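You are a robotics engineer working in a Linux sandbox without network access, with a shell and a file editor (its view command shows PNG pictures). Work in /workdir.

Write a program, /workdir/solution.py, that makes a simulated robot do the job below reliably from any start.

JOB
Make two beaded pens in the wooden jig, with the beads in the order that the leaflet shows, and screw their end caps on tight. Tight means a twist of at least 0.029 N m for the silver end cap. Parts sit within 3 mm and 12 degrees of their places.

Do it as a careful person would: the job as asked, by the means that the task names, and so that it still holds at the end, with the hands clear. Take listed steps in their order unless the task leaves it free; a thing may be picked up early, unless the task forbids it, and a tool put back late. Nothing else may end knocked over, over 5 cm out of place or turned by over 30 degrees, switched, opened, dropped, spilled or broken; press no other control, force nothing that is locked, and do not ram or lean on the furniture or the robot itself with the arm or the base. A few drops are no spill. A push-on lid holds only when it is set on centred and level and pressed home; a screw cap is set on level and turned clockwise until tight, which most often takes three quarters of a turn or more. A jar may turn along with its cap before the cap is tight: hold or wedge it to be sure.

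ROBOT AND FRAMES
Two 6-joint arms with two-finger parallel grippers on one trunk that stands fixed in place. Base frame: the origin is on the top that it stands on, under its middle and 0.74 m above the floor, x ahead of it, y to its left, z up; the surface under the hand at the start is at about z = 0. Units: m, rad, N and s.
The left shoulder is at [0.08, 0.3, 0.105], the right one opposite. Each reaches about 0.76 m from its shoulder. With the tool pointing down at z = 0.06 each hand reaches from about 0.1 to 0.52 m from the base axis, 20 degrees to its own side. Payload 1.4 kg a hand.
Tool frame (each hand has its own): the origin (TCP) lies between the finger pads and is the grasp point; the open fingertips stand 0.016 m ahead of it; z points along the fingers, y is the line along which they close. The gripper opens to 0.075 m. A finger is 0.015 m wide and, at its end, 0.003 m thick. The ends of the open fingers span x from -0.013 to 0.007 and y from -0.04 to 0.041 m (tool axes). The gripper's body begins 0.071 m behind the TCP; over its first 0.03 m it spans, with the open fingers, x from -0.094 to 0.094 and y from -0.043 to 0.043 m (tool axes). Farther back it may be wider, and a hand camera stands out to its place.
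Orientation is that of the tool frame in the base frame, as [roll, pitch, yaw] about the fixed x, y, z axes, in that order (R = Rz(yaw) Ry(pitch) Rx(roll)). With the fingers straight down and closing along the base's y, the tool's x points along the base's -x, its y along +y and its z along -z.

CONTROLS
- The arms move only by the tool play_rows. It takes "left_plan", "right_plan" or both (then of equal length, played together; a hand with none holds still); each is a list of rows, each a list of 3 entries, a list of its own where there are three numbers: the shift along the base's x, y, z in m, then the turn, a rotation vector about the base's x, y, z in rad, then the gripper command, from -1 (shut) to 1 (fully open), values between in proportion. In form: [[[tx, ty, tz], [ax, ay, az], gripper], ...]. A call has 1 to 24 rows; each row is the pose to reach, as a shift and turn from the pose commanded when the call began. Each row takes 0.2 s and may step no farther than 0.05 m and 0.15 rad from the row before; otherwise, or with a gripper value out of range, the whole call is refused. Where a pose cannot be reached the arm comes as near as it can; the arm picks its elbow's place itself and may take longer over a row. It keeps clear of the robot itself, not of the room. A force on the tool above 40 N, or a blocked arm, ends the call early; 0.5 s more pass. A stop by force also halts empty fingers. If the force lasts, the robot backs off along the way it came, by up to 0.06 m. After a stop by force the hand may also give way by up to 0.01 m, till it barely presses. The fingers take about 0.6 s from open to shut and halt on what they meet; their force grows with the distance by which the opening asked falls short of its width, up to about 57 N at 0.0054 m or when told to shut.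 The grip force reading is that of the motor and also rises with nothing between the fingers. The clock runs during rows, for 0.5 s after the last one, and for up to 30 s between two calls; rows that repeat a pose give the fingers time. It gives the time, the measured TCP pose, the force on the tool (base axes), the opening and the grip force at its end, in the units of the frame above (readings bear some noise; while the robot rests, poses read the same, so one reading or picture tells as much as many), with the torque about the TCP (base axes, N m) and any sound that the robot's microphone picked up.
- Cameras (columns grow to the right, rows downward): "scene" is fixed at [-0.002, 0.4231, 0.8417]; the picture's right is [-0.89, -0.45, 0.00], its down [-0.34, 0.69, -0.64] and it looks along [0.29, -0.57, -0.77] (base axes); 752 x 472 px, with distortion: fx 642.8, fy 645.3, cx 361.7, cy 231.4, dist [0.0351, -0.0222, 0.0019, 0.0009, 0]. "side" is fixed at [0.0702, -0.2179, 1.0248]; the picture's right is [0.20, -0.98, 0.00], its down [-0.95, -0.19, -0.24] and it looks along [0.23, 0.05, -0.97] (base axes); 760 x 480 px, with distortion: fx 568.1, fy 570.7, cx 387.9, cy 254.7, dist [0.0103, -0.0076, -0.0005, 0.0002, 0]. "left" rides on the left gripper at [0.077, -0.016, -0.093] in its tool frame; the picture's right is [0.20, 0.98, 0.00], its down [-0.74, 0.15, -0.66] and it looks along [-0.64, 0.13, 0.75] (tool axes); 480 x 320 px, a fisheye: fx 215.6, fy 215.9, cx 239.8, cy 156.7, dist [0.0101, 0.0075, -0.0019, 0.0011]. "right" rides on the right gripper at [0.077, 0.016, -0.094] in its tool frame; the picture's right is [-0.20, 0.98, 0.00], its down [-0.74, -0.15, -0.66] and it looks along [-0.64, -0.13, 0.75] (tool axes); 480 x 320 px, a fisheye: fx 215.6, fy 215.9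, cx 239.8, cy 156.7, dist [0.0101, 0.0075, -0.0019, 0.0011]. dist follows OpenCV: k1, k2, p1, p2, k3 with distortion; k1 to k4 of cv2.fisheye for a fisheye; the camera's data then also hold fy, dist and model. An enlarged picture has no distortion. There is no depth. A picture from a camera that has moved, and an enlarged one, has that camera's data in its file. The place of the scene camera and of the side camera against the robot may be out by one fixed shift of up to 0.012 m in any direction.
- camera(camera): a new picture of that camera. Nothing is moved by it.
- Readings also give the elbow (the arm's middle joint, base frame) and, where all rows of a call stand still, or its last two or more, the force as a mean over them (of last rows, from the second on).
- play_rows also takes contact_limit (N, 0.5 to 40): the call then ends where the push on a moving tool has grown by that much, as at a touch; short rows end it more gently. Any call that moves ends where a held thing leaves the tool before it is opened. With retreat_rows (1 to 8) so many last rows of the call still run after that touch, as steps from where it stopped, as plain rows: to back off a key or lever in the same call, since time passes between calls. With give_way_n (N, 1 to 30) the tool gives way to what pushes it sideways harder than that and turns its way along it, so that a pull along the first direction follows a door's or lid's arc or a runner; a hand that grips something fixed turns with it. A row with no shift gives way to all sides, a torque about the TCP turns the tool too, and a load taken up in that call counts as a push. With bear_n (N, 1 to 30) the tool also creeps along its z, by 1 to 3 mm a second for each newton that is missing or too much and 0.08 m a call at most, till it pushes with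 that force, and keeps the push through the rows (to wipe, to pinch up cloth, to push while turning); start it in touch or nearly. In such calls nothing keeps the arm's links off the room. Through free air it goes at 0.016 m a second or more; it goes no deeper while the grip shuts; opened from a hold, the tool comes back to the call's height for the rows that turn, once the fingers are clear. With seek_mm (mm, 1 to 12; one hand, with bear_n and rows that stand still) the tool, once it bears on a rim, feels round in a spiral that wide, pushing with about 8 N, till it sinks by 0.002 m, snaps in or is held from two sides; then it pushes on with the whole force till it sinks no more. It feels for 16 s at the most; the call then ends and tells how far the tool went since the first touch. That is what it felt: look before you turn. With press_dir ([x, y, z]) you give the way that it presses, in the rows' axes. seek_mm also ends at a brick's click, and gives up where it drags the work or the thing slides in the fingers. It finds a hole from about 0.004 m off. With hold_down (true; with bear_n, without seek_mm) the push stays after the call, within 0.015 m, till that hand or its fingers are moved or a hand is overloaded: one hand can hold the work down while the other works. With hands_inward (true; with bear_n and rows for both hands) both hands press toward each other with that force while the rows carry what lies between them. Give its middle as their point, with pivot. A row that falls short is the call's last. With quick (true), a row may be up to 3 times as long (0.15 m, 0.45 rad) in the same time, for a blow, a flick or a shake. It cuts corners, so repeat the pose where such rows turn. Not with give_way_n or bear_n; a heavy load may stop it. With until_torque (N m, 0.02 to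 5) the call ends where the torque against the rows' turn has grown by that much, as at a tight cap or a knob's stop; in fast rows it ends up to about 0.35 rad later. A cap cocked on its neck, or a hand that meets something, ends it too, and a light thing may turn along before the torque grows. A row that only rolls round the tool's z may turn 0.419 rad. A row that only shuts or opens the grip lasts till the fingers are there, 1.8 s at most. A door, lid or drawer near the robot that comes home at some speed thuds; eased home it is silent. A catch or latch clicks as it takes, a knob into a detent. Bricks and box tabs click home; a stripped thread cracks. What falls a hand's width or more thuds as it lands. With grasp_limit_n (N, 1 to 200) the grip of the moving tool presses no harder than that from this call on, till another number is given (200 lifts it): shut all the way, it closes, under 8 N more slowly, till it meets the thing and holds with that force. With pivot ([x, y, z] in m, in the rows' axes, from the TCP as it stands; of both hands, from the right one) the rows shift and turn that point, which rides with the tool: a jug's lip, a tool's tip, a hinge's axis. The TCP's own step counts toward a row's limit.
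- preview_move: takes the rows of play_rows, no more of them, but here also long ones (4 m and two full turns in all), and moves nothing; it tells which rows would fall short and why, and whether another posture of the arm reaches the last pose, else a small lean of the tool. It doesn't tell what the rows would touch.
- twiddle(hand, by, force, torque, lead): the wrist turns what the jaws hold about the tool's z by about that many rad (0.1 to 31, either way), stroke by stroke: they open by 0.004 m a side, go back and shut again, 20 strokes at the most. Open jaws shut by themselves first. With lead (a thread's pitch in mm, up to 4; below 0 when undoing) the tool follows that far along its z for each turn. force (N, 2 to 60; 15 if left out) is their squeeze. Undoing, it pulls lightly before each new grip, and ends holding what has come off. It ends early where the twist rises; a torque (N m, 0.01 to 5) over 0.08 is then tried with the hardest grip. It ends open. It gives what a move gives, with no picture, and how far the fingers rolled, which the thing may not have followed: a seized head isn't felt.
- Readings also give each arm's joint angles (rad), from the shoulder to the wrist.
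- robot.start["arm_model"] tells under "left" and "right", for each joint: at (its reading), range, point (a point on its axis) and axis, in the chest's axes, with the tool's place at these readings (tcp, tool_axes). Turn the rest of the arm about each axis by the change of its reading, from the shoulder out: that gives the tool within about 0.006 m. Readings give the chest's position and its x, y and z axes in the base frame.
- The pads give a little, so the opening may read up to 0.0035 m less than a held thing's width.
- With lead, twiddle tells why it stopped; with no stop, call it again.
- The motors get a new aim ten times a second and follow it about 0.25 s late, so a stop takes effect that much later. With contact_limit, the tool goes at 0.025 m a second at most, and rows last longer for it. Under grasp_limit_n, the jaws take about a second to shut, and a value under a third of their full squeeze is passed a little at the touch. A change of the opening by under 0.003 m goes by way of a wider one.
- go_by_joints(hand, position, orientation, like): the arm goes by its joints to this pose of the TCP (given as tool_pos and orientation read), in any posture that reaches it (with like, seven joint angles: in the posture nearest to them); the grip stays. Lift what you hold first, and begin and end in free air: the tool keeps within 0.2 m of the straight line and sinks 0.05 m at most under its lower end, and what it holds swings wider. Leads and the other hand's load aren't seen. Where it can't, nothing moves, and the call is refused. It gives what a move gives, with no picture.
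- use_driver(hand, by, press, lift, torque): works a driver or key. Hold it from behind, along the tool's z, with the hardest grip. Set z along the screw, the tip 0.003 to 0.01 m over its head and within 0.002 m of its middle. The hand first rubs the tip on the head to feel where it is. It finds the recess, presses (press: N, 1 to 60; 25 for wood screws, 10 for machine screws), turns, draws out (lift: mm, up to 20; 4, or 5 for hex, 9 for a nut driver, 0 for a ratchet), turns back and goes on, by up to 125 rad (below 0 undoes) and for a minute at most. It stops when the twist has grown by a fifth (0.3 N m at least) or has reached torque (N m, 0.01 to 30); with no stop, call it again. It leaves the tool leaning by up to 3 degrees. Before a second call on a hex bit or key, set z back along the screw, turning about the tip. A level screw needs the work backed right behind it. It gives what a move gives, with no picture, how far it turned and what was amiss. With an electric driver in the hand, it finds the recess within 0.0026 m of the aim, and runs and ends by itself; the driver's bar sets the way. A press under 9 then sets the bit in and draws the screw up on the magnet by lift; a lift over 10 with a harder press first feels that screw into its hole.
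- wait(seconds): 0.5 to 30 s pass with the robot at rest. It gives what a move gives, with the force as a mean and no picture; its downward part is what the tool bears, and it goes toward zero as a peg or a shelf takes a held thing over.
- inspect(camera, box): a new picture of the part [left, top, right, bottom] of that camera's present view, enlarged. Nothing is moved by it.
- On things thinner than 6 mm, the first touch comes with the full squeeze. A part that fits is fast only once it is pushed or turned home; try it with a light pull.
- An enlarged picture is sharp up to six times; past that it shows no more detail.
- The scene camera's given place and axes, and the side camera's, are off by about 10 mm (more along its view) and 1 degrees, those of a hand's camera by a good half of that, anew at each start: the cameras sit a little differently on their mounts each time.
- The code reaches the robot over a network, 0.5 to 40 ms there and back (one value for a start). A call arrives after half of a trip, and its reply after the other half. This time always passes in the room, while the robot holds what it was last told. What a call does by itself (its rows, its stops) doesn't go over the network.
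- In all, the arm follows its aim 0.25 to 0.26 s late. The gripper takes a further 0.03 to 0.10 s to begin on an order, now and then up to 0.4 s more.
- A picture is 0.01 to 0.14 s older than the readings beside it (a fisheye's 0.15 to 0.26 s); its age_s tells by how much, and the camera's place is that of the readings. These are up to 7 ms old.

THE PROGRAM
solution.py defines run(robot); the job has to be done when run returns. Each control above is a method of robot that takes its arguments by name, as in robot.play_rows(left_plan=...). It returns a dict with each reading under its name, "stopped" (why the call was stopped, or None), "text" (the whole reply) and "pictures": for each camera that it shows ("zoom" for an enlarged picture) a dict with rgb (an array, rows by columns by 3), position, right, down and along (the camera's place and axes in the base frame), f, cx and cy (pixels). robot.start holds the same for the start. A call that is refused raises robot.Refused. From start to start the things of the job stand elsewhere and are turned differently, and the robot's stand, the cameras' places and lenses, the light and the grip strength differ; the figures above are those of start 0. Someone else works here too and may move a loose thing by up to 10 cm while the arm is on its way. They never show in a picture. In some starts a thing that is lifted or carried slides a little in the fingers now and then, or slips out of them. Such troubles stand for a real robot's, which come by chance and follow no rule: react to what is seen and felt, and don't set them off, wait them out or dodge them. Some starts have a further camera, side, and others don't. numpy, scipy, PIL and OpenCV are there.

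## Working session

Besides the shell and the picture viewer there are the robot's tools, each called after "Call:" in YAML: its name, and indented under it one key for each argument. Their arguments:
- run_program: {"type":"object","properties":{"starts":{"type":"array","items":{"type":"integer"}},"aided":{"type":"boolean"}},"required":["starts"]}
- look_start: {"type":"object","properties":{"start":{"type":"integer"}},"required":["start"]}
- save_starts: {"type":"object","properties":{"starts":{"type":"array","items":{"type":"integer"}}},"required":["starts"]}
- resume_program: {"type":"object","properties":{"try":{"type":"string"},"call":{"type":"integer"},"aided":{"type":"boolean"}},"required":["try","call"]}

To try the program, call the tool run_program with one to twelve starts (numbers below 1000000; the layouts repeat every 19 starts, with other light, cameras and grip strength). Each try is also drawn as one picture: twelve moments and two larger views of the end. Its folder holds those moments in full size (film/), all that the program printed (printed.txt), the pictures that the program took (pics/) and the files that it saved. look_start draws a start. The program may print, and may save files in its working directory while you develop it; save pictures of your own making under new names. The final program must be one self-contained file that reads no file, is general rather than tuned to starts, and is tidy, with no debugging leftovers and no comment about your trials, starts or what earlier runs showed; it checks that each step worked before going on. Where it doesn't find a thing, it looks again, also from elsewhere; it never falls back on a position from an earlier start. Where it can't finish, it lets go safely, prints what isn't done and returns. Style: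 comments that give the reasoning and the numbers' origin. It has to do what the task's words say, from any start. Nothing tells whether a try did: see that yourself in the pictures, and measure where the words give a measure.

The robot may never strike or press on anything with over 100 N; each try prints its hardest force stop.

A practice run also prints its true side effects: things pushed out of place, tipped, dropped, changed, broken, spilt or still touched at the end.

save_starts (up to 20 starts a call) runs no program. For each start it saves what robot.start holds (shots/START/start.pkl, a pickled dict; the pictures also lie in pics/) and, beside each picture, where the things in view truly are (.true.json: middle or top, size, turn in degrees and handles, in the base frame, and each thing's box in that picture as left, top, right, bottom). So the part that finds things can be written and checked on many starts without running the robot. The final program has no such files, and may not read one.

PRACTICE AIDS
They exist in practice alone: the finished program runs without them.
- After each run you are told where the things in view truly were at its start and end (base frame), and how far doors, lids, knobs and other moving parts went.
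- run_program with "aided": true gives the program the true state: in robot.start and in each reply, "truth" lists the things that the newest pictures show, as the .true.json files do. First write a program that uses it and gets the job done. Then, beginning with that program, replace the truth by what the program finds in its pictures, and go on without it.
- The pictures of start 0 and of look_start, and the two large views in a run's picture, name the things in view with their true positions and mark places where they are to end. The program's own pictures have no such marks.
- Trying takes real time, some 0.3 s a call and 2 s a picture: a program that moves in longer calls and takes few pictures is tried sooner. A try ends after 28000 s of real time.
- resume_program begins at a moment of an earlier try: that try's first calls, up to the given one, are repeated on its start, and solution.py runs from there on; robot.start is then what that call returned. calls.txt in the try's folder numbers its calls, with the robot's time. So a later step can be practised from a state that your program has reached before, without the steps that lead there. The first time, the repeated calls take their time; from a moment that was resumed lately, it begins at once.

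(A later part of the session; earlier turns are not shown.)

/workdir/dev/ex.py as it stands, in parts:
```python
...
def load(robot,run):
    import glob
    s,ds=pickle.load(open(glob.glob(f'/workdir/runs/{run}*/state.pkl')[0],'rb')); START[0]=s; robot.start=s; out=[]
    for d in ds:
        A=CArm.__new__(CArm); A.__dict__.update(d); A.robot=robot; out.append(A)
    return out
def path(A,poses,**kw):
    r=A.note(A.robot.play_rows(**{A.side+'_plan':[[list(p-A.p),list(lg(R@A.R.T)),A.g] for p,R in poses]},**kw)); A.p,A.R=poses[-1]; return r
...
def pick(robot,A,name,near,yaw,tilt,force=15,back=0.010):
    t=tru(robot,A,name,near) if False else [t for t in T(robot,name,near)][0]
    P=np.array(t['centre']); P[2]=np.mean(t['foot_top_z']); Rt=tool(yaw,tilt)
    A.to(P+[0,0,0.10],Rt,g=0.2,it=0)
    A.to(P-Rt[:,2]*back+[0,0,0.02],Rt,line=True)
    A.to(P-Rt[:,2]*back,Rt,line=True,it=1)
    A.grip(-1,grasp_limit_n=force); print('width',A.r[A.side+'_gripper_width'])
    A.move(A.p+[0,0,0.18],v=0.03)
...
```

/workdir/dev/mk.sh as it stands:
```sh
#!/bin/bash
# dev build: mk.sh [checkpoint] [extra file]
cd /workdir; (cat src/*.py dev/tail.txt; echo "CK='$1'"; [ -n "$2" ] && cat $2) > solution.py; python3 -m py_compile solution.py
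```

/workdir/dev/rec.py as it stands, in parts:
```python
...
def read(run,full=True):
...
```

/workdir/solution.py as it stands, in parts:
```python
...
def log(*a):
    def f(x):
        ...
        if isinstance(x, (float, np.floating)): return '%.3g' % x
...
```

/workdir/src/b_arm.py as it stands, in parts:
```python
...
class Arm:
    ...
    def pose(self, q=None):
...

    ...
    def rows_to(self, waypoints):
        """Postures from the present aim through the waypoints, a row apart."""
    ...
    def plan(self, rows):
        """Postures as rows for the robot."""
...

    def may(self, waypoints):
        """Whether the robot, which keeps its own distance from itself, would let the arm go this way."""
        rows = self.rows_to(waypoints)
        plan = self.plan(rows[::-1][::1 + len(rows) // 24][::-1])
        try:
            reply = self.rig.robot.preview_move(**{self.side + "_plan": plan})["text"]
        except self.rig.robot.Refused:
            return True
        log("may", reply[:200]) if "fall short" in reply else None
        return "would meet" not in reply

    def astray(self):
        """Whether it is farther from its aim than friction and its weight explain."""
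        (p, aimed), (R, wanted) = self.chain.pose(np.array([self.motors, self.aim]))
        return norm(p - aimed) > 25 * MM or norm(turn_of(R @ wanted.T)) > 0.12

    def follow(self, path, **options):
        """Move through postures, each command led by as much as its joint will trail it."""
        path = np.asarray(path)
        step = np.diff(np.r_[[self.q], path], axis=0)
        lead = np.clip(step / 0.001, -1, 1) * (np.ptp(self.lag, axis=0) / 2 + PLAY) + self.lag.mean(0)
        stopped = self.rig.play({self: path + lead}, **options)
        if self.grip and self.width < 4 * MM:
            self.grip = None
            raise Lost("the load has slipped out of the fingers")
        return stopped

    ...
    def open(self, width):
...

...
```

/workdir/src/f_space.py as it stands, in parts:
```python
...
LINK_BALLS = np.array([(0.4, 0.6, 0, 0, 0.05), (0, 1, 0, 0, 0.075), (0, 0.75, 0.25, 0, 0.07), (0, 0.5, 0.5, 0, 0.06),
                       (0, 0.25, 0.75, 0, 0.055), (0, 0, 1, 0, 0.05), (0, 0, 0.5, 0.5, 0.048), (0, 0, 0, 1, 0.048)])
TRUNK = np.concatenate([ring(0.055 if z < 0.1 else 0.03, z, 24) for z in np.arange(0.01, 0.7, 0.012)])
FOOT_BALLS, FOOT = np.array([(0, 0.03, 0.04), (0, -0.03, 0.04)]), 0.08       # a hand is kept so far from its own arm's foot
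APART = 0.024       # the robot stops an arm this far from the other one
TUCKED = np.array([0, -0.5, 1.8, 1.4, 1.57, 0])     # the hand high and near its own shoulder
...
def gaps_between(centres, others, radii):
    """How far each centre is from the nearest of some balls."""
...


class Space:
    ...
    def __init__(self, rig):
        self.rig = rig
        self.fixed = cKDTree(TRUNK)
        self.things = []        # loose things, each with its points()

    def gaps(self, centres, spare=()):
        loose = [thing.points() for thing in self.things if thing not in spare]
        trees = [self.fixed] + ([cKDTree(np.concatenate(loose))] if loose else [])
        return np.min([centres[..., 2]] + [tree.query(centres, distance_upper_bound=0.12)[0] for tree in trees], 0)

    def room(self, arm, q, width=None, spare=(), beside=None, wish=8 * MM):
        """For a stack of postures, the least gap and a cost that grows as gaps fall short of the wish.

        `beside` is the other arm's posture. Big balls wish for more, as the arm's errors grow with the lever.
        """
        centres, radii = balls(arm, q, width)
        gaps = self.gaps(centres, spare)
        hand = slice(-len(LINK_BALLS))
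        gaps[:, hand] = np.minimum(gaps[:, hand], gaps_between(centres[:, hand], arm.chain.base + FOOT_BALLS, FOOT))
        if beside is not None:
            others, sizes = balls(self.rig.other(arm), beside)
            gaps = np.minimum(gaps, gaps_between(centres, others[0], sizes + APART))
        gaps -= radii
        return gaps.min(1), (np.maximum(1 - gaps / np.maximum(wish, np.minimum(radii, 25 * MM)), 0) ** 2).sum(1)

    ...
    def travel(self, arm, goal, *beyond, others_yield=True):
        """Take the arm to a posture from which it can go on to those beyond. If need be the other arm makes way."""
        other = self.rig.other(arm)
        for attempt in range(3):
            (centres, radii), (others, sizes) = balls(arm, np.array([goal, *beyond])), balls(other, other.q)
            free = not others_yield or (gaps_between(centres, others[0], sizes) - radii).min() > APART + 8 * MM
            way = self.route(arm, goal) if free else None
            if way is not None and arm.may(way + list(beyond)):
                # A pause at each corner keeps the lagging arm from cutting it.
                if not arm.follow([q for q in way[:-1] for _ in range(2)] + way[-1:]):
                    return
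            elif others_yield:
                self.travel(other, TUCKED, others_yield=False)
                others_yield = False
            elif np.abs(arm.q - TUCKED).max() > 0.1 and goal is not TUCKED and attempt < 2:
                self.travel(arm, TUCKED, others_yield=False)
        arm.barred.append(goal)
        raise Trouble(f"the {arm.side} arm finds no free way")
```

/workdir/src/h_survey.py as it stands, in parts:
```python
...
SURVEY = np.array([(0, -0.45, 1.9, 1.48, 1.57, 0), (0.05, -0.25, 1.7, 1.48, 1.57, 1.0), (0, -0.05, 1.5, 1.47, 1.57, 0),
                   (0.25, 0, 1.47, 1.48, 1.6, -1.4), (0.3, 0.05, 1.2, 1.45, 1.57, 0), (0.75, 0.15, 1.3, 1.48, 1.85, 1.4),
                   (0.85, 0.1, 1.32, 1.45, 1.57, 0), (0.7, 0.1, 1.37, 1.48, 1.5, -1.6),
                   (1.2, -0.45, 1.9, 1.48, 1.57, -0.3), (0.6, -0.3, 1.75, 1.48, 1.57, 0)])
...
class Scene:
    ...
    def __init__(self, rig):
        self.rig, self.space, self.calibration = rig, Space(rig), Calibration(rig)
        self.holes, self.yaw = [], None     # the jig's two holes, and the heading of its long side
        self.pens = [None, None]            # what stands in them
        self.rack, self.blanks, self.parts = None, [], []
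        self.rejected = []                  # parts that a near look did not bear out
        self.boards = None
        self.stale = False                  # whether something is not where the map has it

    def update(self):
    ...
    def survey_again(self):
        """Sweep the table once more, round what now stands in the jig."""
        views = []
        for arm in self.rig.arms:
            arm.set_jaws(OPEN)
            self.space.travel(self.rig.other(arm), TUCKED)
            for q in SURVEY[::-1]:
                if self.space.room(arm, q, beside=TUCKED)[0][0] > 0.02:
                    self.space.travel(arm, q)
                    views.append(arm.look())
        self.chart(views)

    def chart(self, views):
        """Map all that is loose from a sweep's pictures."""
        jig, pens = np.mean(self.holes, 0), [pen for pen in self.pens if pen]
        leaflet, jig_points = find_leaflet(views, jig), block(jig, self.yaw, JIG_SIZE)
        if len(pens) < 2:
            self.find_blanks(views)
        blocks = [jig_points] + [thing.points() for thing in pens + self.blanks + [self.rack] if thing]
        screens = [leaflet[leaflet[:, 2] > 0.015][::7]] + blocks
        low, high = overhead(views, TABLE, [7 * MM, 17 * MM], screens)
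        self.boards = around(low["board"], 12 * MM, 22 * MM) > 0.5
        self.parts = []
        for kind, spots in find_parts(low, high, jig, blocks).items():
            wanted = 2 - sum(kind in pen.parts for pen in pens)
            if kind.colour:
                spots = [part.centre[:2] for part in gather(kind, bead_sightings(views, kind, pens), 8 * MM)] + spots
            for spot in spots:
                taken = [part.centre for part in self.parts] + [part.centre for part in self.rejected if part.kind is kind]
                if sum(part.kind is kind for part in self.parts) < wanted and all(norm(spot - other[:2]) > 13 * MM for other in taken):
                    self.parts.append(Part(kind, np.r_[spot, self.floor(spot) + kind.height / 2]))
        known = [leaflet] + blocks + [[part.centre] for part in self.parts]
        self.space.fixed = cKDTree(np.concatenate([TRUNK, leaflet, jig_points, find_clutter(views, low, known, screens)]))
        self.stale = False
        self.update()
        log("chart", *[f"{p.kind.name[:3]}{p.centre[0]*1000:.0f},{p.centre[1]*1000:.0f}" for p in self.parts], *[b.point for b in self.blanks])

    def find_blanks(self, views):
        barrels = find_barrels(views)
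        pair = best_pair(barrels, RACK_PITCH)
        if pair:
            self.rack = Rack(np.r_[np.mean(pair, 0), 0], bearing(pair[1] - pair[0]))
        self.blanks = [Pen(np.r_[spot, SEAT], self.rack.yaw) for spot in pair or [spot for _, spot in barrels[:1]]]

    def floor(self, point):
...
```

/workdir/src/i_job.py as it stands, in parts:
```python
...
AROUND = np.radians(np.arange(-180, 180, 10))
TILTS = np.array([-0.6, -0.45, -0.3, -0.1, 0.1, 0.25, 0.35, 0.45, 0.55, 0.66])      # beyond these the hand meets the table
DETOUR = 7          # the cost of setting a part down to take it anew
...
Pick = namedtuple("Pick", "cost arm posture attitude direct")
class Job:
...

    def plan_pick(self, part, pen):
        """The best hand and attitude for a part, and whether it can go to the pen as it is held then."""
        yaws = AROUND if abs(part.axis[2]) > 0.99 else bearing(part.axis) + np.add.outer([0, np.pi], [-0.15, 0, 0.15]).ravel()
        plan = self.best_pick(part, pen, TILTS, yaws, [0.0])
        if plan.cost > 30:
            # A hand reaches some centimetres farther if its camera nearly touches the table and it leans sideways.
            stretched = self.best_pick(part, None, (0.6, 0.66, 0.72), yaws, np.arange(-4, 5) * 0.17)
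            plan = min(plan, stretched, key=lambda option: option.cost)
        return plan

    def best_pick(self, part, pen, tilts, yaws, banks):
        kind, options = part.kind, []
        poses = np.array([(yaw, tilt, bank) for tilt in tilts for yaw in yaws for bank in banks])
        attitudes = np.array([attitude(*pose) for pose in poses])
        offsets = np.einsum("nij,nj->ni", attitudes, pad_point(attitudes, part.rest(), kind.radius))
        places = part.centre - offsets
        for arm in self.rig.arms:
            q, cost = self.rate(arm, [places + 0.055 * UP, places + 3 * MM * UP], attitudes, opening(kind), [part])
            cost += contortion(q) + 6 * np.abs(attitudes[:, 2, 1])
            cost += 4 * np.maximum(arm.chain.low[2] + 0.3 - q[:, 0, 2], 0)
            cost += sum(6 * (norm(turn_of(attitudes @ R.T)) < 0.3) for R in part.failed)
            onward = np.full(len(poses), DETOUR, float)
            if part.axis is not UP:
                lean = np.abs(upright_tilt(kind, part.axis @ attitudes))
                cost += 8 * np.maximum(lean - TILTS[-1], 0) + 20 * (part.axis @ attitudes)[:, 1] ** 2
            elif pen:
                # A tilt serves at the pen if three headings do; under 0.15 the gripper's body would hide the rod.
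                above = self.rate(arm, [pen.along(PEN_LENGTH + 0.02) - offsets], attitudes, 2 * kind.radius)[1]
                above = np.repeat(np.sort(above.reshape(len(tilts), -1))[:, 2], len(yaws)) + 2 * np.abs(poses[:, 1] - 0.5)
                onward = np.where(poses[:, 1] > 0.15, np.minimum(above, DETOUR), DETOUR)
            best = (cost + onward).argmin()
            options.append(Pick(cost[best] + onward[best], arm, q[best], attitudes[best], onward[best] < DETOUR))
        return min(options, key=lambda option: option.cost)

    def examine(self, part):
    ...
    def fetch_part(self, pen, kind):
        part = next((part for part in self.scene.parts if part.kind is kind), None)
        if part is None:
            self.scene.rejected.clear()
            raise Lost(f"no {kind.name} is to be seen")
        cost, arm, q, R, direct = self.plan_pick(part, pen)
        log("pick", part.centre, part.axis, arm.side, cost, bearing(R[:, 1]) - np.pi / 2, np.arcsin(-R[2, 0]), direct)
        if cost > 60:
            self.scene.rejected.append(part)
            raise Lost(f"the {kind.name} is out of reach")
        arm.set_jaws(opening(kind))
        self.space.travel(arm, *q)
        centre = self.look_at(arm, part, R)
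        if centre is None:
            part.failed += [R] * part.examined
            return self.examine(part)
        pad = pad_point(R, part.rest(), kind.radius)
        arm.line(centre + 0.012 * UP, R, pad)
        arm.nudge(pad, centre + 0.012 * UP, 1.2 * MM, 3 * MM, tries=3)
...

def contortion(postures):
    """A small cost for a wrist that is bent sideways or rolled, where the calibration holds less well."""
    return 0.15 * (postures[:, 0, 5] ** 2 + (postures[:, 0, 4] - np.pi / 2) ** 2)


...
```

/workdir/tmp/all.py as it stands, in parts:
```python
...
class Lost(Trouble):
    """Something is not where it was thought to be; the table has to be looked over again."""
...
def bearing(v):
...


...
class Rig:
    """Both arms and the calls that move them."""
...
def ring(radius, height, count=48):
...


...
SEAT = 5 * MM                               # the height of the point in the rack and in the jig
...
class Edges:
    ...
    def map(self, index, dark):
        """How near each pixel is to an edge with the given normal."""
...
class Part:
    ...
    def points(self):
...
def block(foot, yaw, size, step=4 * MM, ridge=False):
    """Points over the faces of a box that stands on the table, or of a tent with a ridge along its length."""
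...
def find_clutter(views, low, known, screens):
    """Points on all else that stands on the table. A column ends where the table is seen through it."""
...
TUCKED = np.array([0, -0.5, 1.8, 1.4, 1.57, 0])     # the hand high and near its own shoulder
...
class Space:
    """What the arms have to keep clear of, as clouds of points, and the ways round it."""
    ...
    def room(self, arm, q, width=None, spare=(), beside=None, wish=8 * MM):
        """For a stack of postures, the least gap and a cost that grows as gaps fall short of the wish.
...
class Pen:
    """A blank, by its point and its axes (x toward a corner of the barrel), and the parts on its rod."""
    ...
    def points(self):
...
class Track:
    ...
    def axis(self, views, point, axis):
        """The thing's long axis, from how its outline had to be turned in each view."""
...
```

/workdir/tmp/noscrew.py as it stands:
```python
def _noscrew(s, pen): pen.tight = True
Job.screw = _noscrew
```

```bash
cd /workdir; python3 - <<'E'
p='src/f_space.py'; s=open(p).read()
s=s.replace('''FOOT_BALLS, FOOT = np.array([(0, 0.03, 0.04), (0, -0.03, 0.04)]), 0.08       # a hand is kept so far from its own arm's foot
''','''# The robot keeps its hands out of the box round each arm's foot, and off the shoulder that turns on it.
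FOOT = np.concatenate([block(np.zeros(3), 0, np.array([0.07, 0.2, 0.062]))] + [ring(0.07, z) for z in (0.075, 0.09, 0.105)])
''')
s=s.replace('''        self.fixed = cKDTree(TRUNK)
        self.things = []        # loose things, each with its points()
''','''        self.things = []        # loose things, each with its points()
        self.fix()

    def fix(self, *clouds):
        self.fixed = cKDTree(np.concatenate([TRUNK, *[arm.chain.base + FOOT for arm in self.rig.arms], *clouds]))
''')
s=s.replace('''        hand = slice(-len(LINK_BALLS))
        gaps[:, hand] = np.minimum(gaps[:, hand], gaps_between(centres[:, hand], arm.chain.base + FOOT_BALLS, FOOT))
''','')
open(p,'w').write(s)

p='src/h_survey.py'; s=open(p).read()
s=s.replace("self.space.fixed = cKDTree(np.concatenate([TRUNK, leaflet, jig_points, find_clutter(views, low, known, screens)]))","self.space.fix(leaflet, jig_points, find_clutter(views, low, known, screens))")
open(p,'w').write(s)

p='src/b_arm.py'; s=open(p).read()
a=s.index('    def may(self, waypoints):'); b=s.index('    def astray(self):')
s=s[:a]+'''    def preview(self, waypoints):
        """What the robot, which keeps its own distance from itself, says to this way."""
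        rows = self.rows_to(waypoints)
        try:
            return self.rig.robot.preview_move(**{self.side + "_plan": self.plan(rows[::-1][::1 + len(rows) // 24][::-1])})["text"]
        except self.rig.robot.Refused:
            return ""

    def may_go(self, waypoints):
        reply = self.preview(waypoints)
        log("may", reply[:200]) if "fall short" in reply else None
        return "would meet" not in reply

    def may_stand(self, q):
        reply = self.preview([q])
        return not ("robot's body" in reply and "no clear posture" in reply)

'''+s[b:]
s=s.replace('''            raise Lost("the load has slipped''','''            log("slip", self.pose()[0])
            raise Lost("the load has slipped''')
open(p,'w').write(s)
p='src/f_space.py'; s=open(p).read(); s=s.replace("arm.may(","arm.may_go("); open(p,'w').write(s)
E
grep -h "^.* may " runs/04[4-9]*/log.txt | sed 's/.*(row [0-9]*: //; s/[0-9.]\+/#/g' | sort | uniq -c | sort -rn | head
```

```text
     35 the arm would meet the robot's body; short by # m and # rad; no clear posture reaches the last pose from here)
     11 the arm would meet the robot's body; short by # m and # rad; another posture of the arm reaches the last pose)
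      9 joint # at its end (# is at the shoulder); short by # m and # rad; another posture of the arm reaches the last pose)
      5 the arm would meet the other arm; short by # m and # rad; no clear posture reaches the last pose from here; it does with the tool turned by [-#
      3 the arm would meet the robot's body; short by # m and # rad; no clear posture reaches the last pose from here; it does with the tool turned by [#,
      3 the arm would meet the robot's body; short by # m and # rad; no clear posture reaches the last pose from here; it does with the tool turned by [#
      2 joint #, # at its end (# is at the shoulder); short by # m and # rad; another posture of the arm reaches the last pose)
      1 joint #, # at its end (# is at the shoulder); short by # m and # rad; no clear posture reaches the last pose from here; it does with the tool tur
      1 joint # at its end (# is at the shoulder); short by # m and # rad; no clear posture reaches the last pose from here; it does with the too
```

```bash
cd /workdir; python3 - <<'E'
p='src/i_job.py'; s=open(p).read()
a=s.index('    def plan_pick(self, part, pen):'); b=s.index('        kind, options = part.kind, []\n        poses = np.array([(yaw, tilt, bank)')
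s=s[:a]+'''    def plan_pick(self, part, pen):
        """The best hand and attitude for a part, and whether it can go to the pen as it is held then."""
        yaws = AROUND if abs(part.axis[2]) > 0.99 else bearing(part.axis) + np.add.outer([0, np.pi], [-0.15, 0, 0.15]).ravel()
        picks = allowed(self.picks(part, pen, TILTS, yaws, [0.0]))
        if not picks or picks[0].cost > 20:
            # Leaning sideways too, a hand gets some centimetres farther out and nearer in.
            picks += allowed(self.picks(part, None, (-0.6, -0.3, 0.1, 0.6, 0.66, 0.72), yaws, np.arange(-4, 5) * 0.17))
        return min(picks, key=lambda pick: pick.cost, default=None)

    def picks(self, part, pen, tilts, yaws, banks):
'''+s[b:]
s=s.replace('''            best = (cost + onward).argmin()
            options.append(Pick(cost[best] + onward[best], arm, q[best], attitudes[best], onward[best] < DETOUR))
        return min(options, key=lambda option: option.cost)
''','''            options += map(Pick, cost + onward, [arm] * len(q), q, attitudes, onward < DETOUR)
        return options
''')
s=s.replace('''        cost, arm, q, R, direct = self.plan_pick(part, pen)
        log("pick", part.centre, part.axis, arm.side, cost, bearing(R[:, 1]) - np.pi / 2, np.arcsin(-R[2, 0]), direct)
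        if cost > 60:
            self.scene.rejected.append(part)
            raise Lost(f"the {kind.name} is out of reach")
''','''        pick = self.plan_pick(part, pen)
        if pick is None:
            self.scene.rejected.append(part)
            raise Lost(f"the {kind.name} is out of reach")
        cost, arm, q, R, direct = pick
        log("pick", part.centre, part.axis, arm.side, cost, bearing(R[:, 1]) - np.pi / 2, np.arcsin(-R[2, 0]), direct)
''')
s=s.replace('''def contortion(''','''def allowed(picks):
    """A list of the cheapest pick that the robot lets its arm make, if there is one."""
    picks = sorted((pick for pick in picks if pick.cost < 60), key=lambda pick: pick.cost)[:60]
    return list(itertools.islice((pick for pick in picks if all(map(pick.arm.may_stand, pick.posture[::-1]))), 1))


def contortion(''')
open(p,'w').write(s)

p='src/h_survey.py'; s=open(p).read()
s=s.replace('''        self.blanks = [Pen(np.r_[spot, SEAT], self.rack.yaw) for spot in pair or [spot for _, spot in barrels[:1]]]
''','''        spots = pair or [spot for _, spot in barrels[:1]]
        self.blanks = [Pen(np.r_[spot, SEAT], self.rack.yaw if self.rack else np.pi / 2) for spot in spots]
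''')
s=s.replace('''        """Sweep the table once more, round what now stands in the jig."""
        views = []
''','''        """Sweep the table once more, round what now stands in the jig, and each time from other places."""
        views, (swing, roll) = [], next(self.variations)
''')
s=s.replace('''            for q in SURVEY[::-1]:
''','''            for q in SURVEY[::-1] + [swing, 0, 0, 0, 0, roll]:
''')
s=s.replace('''        self.boards = None
''','''        self.boards = None
        self.variations = itertools.cycle([(0, 0), (-0.15, 0.4), (0.15, -0.4)])
''')
open(p,'w').write(s)
E
python3 - <<'E'
import sys; sys.path[:0]=['/workdir/dev']
exec(open('/workdir/dev/lib.py').read())
r=Rig(type('R',(),{'start':pickle.load(open('/workdir/shots/0/start.pkl','rb'))}))
for a in r.arms: print(a.chain.axes, a.pose(SURVEY[8])[0], Space(r).room(a,np.r_[SURVEY,[TUCKED]])[0])
E
dev/mk.sh "" tmp/noscrew.py
```

```text
[[ 0.    0.   -1.  ]
 [ 0.01  1.    0.  ]
 [ 0.01  1.    0.  ]
 [ 0.01  1.    0.  ]
 [ 1.   -0.01 -0.01]
 [ 0.01  0.01  1.  ]] [0.13 0.16 0.19] [0.1  0.19 0.2  0.19 0.21 0.19 0.2  0.19 0.08 0.19 0.19]
[[ 0.    0.    1.  ]
 [-0.01  1.    0.  ]
 [-0.01  1.    0.  ]
 [-0.01  1.    0.  ]
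 [-1.   -0.01  0.03]
 [-0.03  0.01 -1.  ]] [ 0.13 -0.16  0.19] [0.1  0.19 0.2  0.19 0.21 0.19 0.2  0.19 0.08 0.19 0.19]
```

Call:
run_program:
  starts: [203,192,195,196,198,199]

```text
start 203: the program ran to its end; ended at 592 s after 656 calls; force stops 0; side effects: none; picture: runs/053_start203/film.png
truly, at the start (base frame, m): pen blank middle [0.471, 0.302, 0.082], turned -113.0 degrees; purple round bead middle [0.167, 0.367, 0.008], turned 45.0 degrees; black daisy bead middle [0.307, 0.326, 0.019], turned -162.0 degrees; yellow drum bead middle [0.235, 0.18, 0.007], turned 14.0 degrees; pink round bead middle [0.289, 0.2, 0.007], turned -110.0 degrees; pen blank middle [0.441, 0.237, 0.082], turned -113.0 degrees; purple round bead middle [0.357, -0.203, 0.008], turned -74.0 degrees; black daisy bead middle [0.398, -0.14, 0.009], turned -13.0 degrees; yellow drum bead middle [0.1, 0.026, 0.007], turned -82.0 degrees; pink round bead middle [0.367, -0.031, 0.007], turned -88.0 degrees; silver end cap middle [0.359, 0.371, 0.006], turned -87.0 degrees; silver end cap middle [0.396, 0.056, 0.007], turned -153.0 degrees; pen blank rack middle [0.456, 0.27, 0.02], turned -113.0 degrees; bead board middle [0.273, 0.306, 0.008], turned -90.0 degrees; bearing cover middle [0.315, 0.45, 0.005], turned -87.0 degrees; catch tray middle [0.43, 0.475, 0.009], turned -90.0 degrees
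truly, at the end (base frame, m): pen blank middle [0.275, 0.101, 0.082], turned -149.0 degrees; purple round bead middle [0.275, 0.101, 0.101], turned -76.0 degrees; black daisy bead middle [0.275, 0.02, 0.117], turned 150.0 degrees; yellow drum bead middle [0.274, 0.02, 0.133], turned 32.0 degrees; pink round bead middle [0.275, 0.102, 0.147], turned -130.0 degrees; pen blank middle [0.275, 0.02, 0.082], turned -150.0 degrees; purple round bead middle [0.274, 0.02, 0.101], turned -36.0 degrees; black daisy bead middle [0.275, 0.101, 0.117], turned -4.0 degrees; yellow drum bead middle [0.275, 0.102, 0.133], turned -7.0 degrees; pink round bead middle [0.275, 0.019, 0.147], turned -97.0 degrees; silver end cap middle [0.275, 0.02, 0.161], turned 129.0 degrees; silver end cap middle [0.275, 0.102, 0.161], turned 122.0 degrees; bead board middle [0.273, 0.306, 0.008], turned -90.0 degrees; bead board middle [0.255, -0.14, 0.008], turned -90.0 degrees; crank handle middle [0.187, 0.471, 0.009], turned -90.0 degrees; bearing cover middle [0.315, 0.45, 0.005], turned -87.0 degrees
Trouble: the end cap is not where it was seen
Both pens are made.

start 192: the program ran to its end; ended at 481 s after 534 calls; force stops 0; side effects: none; picture: runs/053_start192/film.png
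truly, at the start (base frame, m): pen blank middle [0.483, 0.256, 0.082], turned -70.0 degrees; purple round bead middle [0.616, 0.264, 0.008], turned -115.0 degrees; black daisy bead middle [0.491, 0.081, 0.009], turned 81.0 degrees; yellow drum bead middle [0.326, 0.191, 0.017], turned -151.0 degrees; pink round bead middle [0.443, 0.109, 0.007], turned -141.0 degrees; pen blank middle [0.506, 0.188, 0.082], turned -70.0 degrees; purple round bead middle [0.183, -0.159, 0.008], turned -56.0 degrees; black daisy bead middle [0.303, 0.084, 0.009], turned 143.0 degrees; yellow drum bead middle [0.386, -0.292, 0.007], turned 84.0 degrees; pink round bead middle [0.211, -0.235, 0.007], turned -69.0 degrees; silver end cap middle [0.479, -0.071, 0.007], turned 84.0 degrees; silver end cap middle [0.448, -0.108, 0.007], turned -5.0 degrees; bearing cover middle [0.415, 0.4, 0.005], turned -87.0 degrees; pen blank rack middle [0.494, 0.222, 0.02], turned -70.0 degrees; bead board middle [0.315, 0.21, 0.008], turned -73.0 degrees; bead board middle [0.412, -0.183, 0.008], turned -96.0 degrees
truly, at the end (base frame, m): pen blank middle [0.376, 0.05, 0.082], turned -149.0 degrees; purple round bead middle [0.377, 0.051, 0.101], turned -129.0 degrees; black daisy bead middle [0.377, 0.051, 0.117], turned 90.0 degrees; yellow drum bead middle [0.377, 0.051, 0.133], turned -160.0 degrees; pink round bead middle [0.376, -0.032, 0.147], turned -129.0 degrees; pen blank middle [0.376, -0.031, 0.082], turned 151.0 degrees; purple round bead middle [0.376, -0.031, 0.101], turned -23.0 degrees; black daisy bead middle [0.376, -0.031, 0.117], turned 133.0 degrees; yellow drum bead middle [0.377, -0.032, 0.133], turned 124.0 degrees; pink round bead middle [0.377, 0.051, 0.147],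 turned 13.0 degrees; silver end cap middle [0.377, -0.032, 0.161], turned 96.0 degrees; silver end cap middle [0.377, 0.051, 0.161], turned -167.0 degrees; crank handle middle [0.287, 0.421, 0.009], turned -90.0 degrees; bead board middle [0.315, 0.21, 0.008], turned -73.0 degrees; bearing cover middle [0.415, 0.4, 0.005], turned -87.0 degrees; bead board middle [0.412, -0.183, 0.008], turned -96.0 degrees
Both pens are made.

start 195: the program ran to its end; ended at 507 s after 542 calls; force stops 0; side effects: none; picture: runs/053_start195/film.png
truly, at the start (base frame, m): pen blank middle [0.464, 0.183, 0.082], turned -75.0 degrees; purple round bead middle [0.562, 0.213, 0.008], turned -96.0 degrees; black daisy bead middle [0.246, -0.07, 0.009], turned -56.0 degrees; yellow drum bead middle [0.44, -0.072, 0.007], turned 6.0 degrees; pink round bead middle [0.299, -0.085, 0.007], turned -51.0 degrees; pen blank middle [0.48, 0.113, 0.082], turned -75.0 degrees; purple round bead middle [0.224, -0.129, 0.008], turned -56.0 degrees; black daisy bead middle [0.267, -0.313, 0.009], turned 53.0 degrees; yellow drum bead middle [0.43, -0.166, 0.007], turned -27.0 degrees; pink round bead middle [0.463, -0.124, 0.007], turned -110.0 degrees; silver end cap middle [0.461, 0.025, 0.007], turned 135.0 degrees; silver end cap middle [0.471, -0.202, 0.007], turned 48.0 degrees; bearing cover middle [0.415, 0.35, 0.005], turned -87.0 degrees; bead board middle [0.355, -0.24, 0.008], turned -90.0 degrees; bearing cover middle [0.415, 0.41, 0.005], turned -93.0 degrees; crank handle middle [0.287, 0.371, 0.009], turned -90.0 degrees
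truly, at the end (base frame, m): pen blank middle [0.375, -0.08, 0.082], turned -150.0 degrees; purple round bead middle [0.375, -0.079, 0.101], turned -121.0 degrees; black daisy bead middle [0.374, 0.0, 0.117], turned -57.0 degrees; yellow drum bead middle [0.375, 0.0, 0.133], turned -56.0 degrees; pink round bead middle [0.374, 0.0, 0.147], turned -14.0 degrees; pen blank middle [0.375, 0.0, 0.082], turned -91.0 degrees; purple round bead middle [0.375, 0.0, 0.101], turned -33.0 degrees; black daisy bead middle [0.376, -0.079, 0.117], turned 123.0 degrees; yellow drum bead middle [0.375, -0.079, 0.133], turned -17.0 degrees; pink round bead middle [0.375, -0.08, 0.147], turned -89.0 degrees; silver end cap middle [0.375, -0.08, 0.161], turned 85.0 degrees; silver end cap middle [0.375, 0.0, 0.161], turned 87.0 degrees; crank handle middle [0.287, 0.371, 0.009], turned -90.0 degrees; bead board middle [0.355, -0.24, 0.008], turned -90.0 degrees; bead board middle [0.355, 0.16, 0.008], turned -90.0 degrees; bearing cover middle [0.415, 0.35, 0.005], turned -87.0 degrees
Both pens are made.

start 196: the program ran to its end; ended at 570 s after 653 calls; force stops 0; side effects: none; picture: runs/053_start196/film.png
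truly, at the start (base frame, m): pen blank middle [0.463, 0.227, 0.082], turned -84.0 degrees; purple round bead middle [0.26, 0.033, 0.008], turned -111.0 degrees; black daisy bead middle [0.304, 0.006, 0.009], turned -84.0 degrees; yellow drum bead middle [0.601, 0.09, 0.007], turned -155.0 degrees; pink round bead middle [0.535, 0.247, 0.007], turned 40.0 degrees; pen blank middle [0.467, 0.155, 0.082], turned -84.0 degrees; purple round bead middle [0.198, -0.116, 0.008], turned 61.0 degrees; black daisy bead middle [0.229, -0.035, 0.009], turned -22.0 degrees; yellow drum bead middle [0.457, -0.199, 0.007], turned -4.0 degrees; pink round bead middle [0.155, -0.164, 0.007], turned 145.0 degrees; silver end cap middle [0.443, 0.067, 0.007], turned 48.0 degrees; silver end cap middle [0.191, -0.026, 0.007], turned -67.0 degrees; bearing cover middle [0.415, 0.35, 0.005], turned -87.0 degrees; bead board middle [0.355, -0.24, 0.008], turned -90.0 degrees; pen blank rack middle [0.464, 0.191, 0.02], turned -84.0 degrees; bearing cover middle [0.415, 0.41, 0.005], turned -93.0 degrees
truly, at the end (base frame, m): pen blank middle [0.376, -0.08, 0.082], turned -90.0 degrees; purple round bead middle [0.376, -0.081, 0.101], turned -112.0 degrees; black daisy bead middle [0.375, -0.001, 0.117], turned -113.0 degrees; yellow drum bead middle [0.376, -0.001, 0.133], turned 172.0 degrees; pink round bead middle [0.376, -0.001, 0.147], turned -15.0 degrees; pen blank middle [0.375, -0.001, 0.082], turned -30.0 degrees; purple round bead middle [0.375, 0.0, 0.101], turned 95.0 degrees; black daisy bead middle [0.377, -0.081, 0.117], turned -12.0 degrees; yellow drum bead middle [0.377, -0.081, 0.133], turned 26.0 degrees; pink round bead middle [0.378, -0.081, 0.147],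 turned 176.0 degrees; silver end cap middle [0.378, -0.081, 0.161], turned 66.0 degrees; silver end cap middle [0.376, -0.001, 0.161], turned -60.0 degrees; crank handle middle [0.287, 0.371, 0.009], turned -90.0 degrees; bead board middle [0.355, -0.24, 0.008], turned -90.0 degrees; bead board middle [0.355, 0.16, 0.008], turned -90.0 degrees; bearing cover middle [0.415, 0.35, 0.005], turned -87.0 degrees
Trouble: the end cap is not where it was seen
Both pens are made.

start 198: the program ran to its end; ended at 468 s after 519 calls; force stops 0; side effects: none; picture: runs/053_start198/film.png
truly, at the start (base frame, m): pen blank middle [0.557, 0.208, 0.082], turned -98.0 degrees; purple round bead middle [0.234, 0.197, 0.008], turned -67.0 degrees; black daisy bead middle [0.474, 0.158, 0.009], turned 36.0 degrees; yellow drum bead middle [0.193, -0.062, 0.007], turned -61.0 degrees; pink round bead middle [0.328, 0.027, 0.007], turned -26.0 degrees; pen blank middle [0.545, 0.137, 0.082], turned -98.0 degrees; purple round bead middle [0.503, -0.002, 0.008], turned 163.0 degrees; black daisy bead middle [0.502, -0.092, 0.009], turned 50.0 degrees; yellow drum bead middle [0.257, -0.162, 0.007], turned -156.0 degrees; pink round bead middle [0.482, -0.137, 0.007], turned -50.0 degrees; silver end cap middle [0.238, 0.026, 0.007], turned 124.0 degrees; silver end cap middle [0.45, -0.27, 0.007], turned 170.0 degrees; bearing cover middle [0.415, 0.35, 0.005], turned -87.0 degrees; bead board middle [0.355, -0.24, 0.008], turned -90.0 degrees; bearing cover middle [0.415, 0.41, 0.005], turned -93.0 degrees; crank handle middle [0.287, 0.371, 0.009], turned -90.0 degrees
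truly, at the end (base frame, m): pen blank middle [0.375, 0.0, 0.082], turned -150.0 degrees; purple round bead middle [0.375, 0.0, 0.101], turned -38.0 degrees; black daisy bead middle [0.376, -0.079, 0.117], turned 6.0 degrees; yellow drum bead middle [0.375, 0.0, 0.133], turned -29.0 degrees; pink round bead middle [0.376, -0.079, 0.147], turned -66.0 degrees; pen blank middle [0.376, -0.079, 0.082], turned 150.0 degrees; purple round bead middle [0.376, -0.079, 0.101], turned -129.0 degrees; black daisy bead middle [0.375, 0.0, 0.117], turned 61.0 degrees; yellow drum bead middle [0.376, -0.079, 0.133], turned -135.0 degrees; pink round bead middle [0.375, 0.0, 0.147], turned -18.0 degrees; silver end cap middle [0.375, 0.0, 0.161], turned 135.0 degrees; silver end cap middle [0.376, -0.079, 0.161], turned -160.0 degrees; crank handle middle [0.287, 0.371, 0.009], turned -90.0 degrees; bead board middle [0.355, -0.24, 0.008], turned -90.0 degrees; bead board middle [0.355, 0.16, 0.008], turned -90.0 degrees; bearing cover middle [0.415, 0.35, 0.005], turned -87.0 degrees
Both pens are made.

start 199: the program ran to its end; ended at 539 s after 600 calls; force stops 0; side effects: none; picture: runs/053_start199/film.png
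truly, at the start (base frame, m): pen blank middle [0.483, 0.183, 0.082], turned -100.0 degrees; purple round bead middle [0.327, 0.182, 0.018], turned -121.0 degrees; black daisy bead middle [0.421, 0.249, 0.009], turned -125.0 degrees; yellow drum bead middle [0.218, -0.041, 0.007], turned -8.0 degrees; pink round bead middle [0.639, 0.141, 0.007], turned -133.0 degrees; pen blank middle [0.468, 0.113, 0.082], turned -100.0 degrees; purple round bead middle [0.513, -0.172, 0.008], turned 1.0 degrees; black daisy bead middle [0.302, -0.026, 0.009], turned 164.0 degrees; yellow drum bead middle [0.243, -0.171, 0.007], turned -108.0 degrees; pink round bead middle [0.473, -0.083, 0.007], turned -171.0 degrees; silver end cap middle [0.391, 0.291, 0.007], turned 94.0 degrees; silver end cap middle [0.45, -0.233, 0.007], turned 99.0 degrees; bearing cover middle [0.415, 0.35, 0.005], turned -87.0 degrees; bead board middle [0.355, -0.24, 0.008], turned -90.0 degrees; bearing cover middle [0.415, 0.41, 0.005], turned -93.0 degrees; crank handle middle [0.287, 0.371, 0.009], turned -90.0 degrees
truly, at the end (base frame, m): pen blank middle [0.374, -0.079, 0.082], turned -90.0 degrees; purple round bead middle [0.376, 0.0, 0.101], turned -139.0 degrees; black daisy bead middle [0.373, -0.079, 0.117], turned -164.0 degrees; yellow drum bead middle [0.373, -0.078, 0.133], turned 4.0 degrees; pink round bead middle [0.377, -0.001, 0.147], turned -153.0 degrees; pen blank middle [0.376, 0.0, 0.082], turned -89.0 degrees; purple round bead middle [0.373, -0.079, 0.101], turned 28.0 degrees; black daisy bead middle [0.376, -0.001, 0.117], turned -173.0 degrees; yellow drum bead middle [0.377, -0.001, 0.133], turned -70.0 degrees; pink round bead middle [0.372, -0.078, 0.146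], turned 159.0 degrees; silver end cap middle [0.372, -0.078, 0.161], turned -6.0 degrees; silver end cap middle [0.377, -0.001, 0.161], turned 140.0 degrees; crank handle middle [0.287, 0.371, 0.009], turned -90.0 degrees; bead board middle [0.288, 0.18, 0.008], turned -99.0 degrees; bead board middle [0.355, -0.24, 0.008], turned -90.0 degrees; bearing cover middle [0.415, 0.35, 0.005], turned -87.0 degrees
Both pens are made.
```

```bash
cd /workdir; ls; wc -l src/*.py; cat dev/mk.sh; cat dev/tail.txt; ls runs | tail -20
```

```text
__pycache__
dev
pics
runs
shots
solution.py
src
start0
tmp
   162 src/a_geom.py
   343 src/b_arm.py
   200 src/c_shape.py
   170 src/d_calib.py
   153 src/e_scene.py
   121 src/f_space.py
   215 src/g_things.py
   147 src/h_survey.py
   163 src/h_y_fit.py
   544 src/i_job.py
  2218 total
#!/bin/bash
# dev build: mk.sh [checkpoint] [extra file]
cd /workdir; (cat src/*.py dev/tail.txt; echo "CK='$1'"; [ -n "$2" ] && cat $2) > solution.py; python3 -m py_compile solution.py


# ================= dev harness
import sys, os, pickle, io, traceback, time
sys.path.insert(0, '/workdir/dev')
from rec import Rec, read
ROB = [None]; NFIT = [0]; LOGF = [None]
def log(*a):
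    def f(x):
        if isinstance(x, np.ndarray): return '[' + ' '.join('%.1f' % (v * 1000) for v in x.ravel()) + ']'
        if isinstance(x, (float, np.floating)): return '%.3g' % x
        return str(x)
    r = ROB[0]; line = '%d/%ds f%d ' % (r.n + r.base, r.t, NFIT[0]) + ' '.join(map(f, a)) if r else ' '.join(map(f, a))
    if LOGF[0]: LOGF[0].write(line + '\n'); LOGF[0].flush()
    else: print(line)
class Pk(pickle.Pickler):
    def persistent_id(s, o):
        if isinstance(o, Rec): return 'ROB'
        if o is UP: return 'UP'
        if isinstance(o, (type, Kind)):
            for k, v in globals().items():
                if v is o and (isinstance(o, Kind) or o.__module__ == Job.__module__): return k
class Up(pickle.Unpickler):
    def persistent_load(s, k): return ROB[0] if k == 'ROB' else globals()[k]
View.__getstate__ = lambda s: {k: v for k, v in s.__dict__.items() if k not in ('edges', 'logs')}
def checkpoint(job):
    if ROB[0].robot:
        with open('ck%04d.pkl' % (ROB[0].n + ROB[0].base), 'wb') as f: Pk(f).dump(job)
_fit = Edges.fit
FITS = []
def fit(s, outline, anchor, reach, *a, **k):
    f = _fit(s, outline, anchor, reach, *a, **k); v = s.view
    if getattr(v, 'num', None) is None: v.num = NFIT[0]; NFIT[0] += 1; v.over = v.rgb.copy()
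    if len(outline) and (reach < 12 or not getattr(v, 'twice', 0)) and not globals().get('QUIET'):
        z = ((outline[:, :2] - anchor) @ [1, 1j]) * f.scale * np.exp(1j * f.turn); p = np.round(np.c_[z.real, z.imag] + f.pixel).astype(int)
        p = p[v.holds(p)]; v.over[p[:, 1], p[:, 0]] = (0, 255, 0) if f.share > 0.4 else (255, 0, 0)
        cv2.imwrite(FITDIR + '/%03d.jpg' % v.num, v.over[::-1, ::-1, ::-1], [1, 92])
    return f
View.__getstate__ = lambda s: {k: v for k, v in s.__dict__.items() if k not in ('edges', 'logs', 'over', 'num')}
Edges.fit = fit
_next = Job.next_step
def next_step(s):
    if s.scene.holes: checkpoint(s)
    st = _next(s)
    if st: log('STEP', st[0].__name__, *[getattr(x, 'name', x) for x in st[1] if not isinstance(x, (Pen, Grip))])
    return st
Job.next_step = next_step
def run(robot, ck=None):
    global FITDIR
    ck = ck or CK; FITDIR = 'fit' if not isinstance(robot, Rec) else '/workdir/tmp/fit'; os.makedirs(FITDIR, exist_ok=True)
    ROB[0] = robot if isinstance(robot, Rec) else Rec(robot); ROB[0].t = 0
    if ROB[0].robot: LOGF[0] = open('log.txt', 'w')
    ROB[0].base = int(ck[-8:-4]) - ROB[0].n if ck else 0
    try:
        job = Up(open('/workdir/runs/' + ck, 'rb')).load() if ck else Job(ROB[0])
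        ROB[0].job = job
        (DEV if 'DEV' in globals() else Job.do)(job)
    except SystemExit: pass
    except BaseException:
        log(traceback.format_exc()[-1500:])
    log('END')
048_start135
048_start146
049_start190
049_start191
049_start193
049_start194
049_start197
049_start203
050_start190
050_start191
050_start194
050_start197
051_start203
052_start203
053_start192
053_start195
053_start196
053_start198
053_start199
053_start203
```

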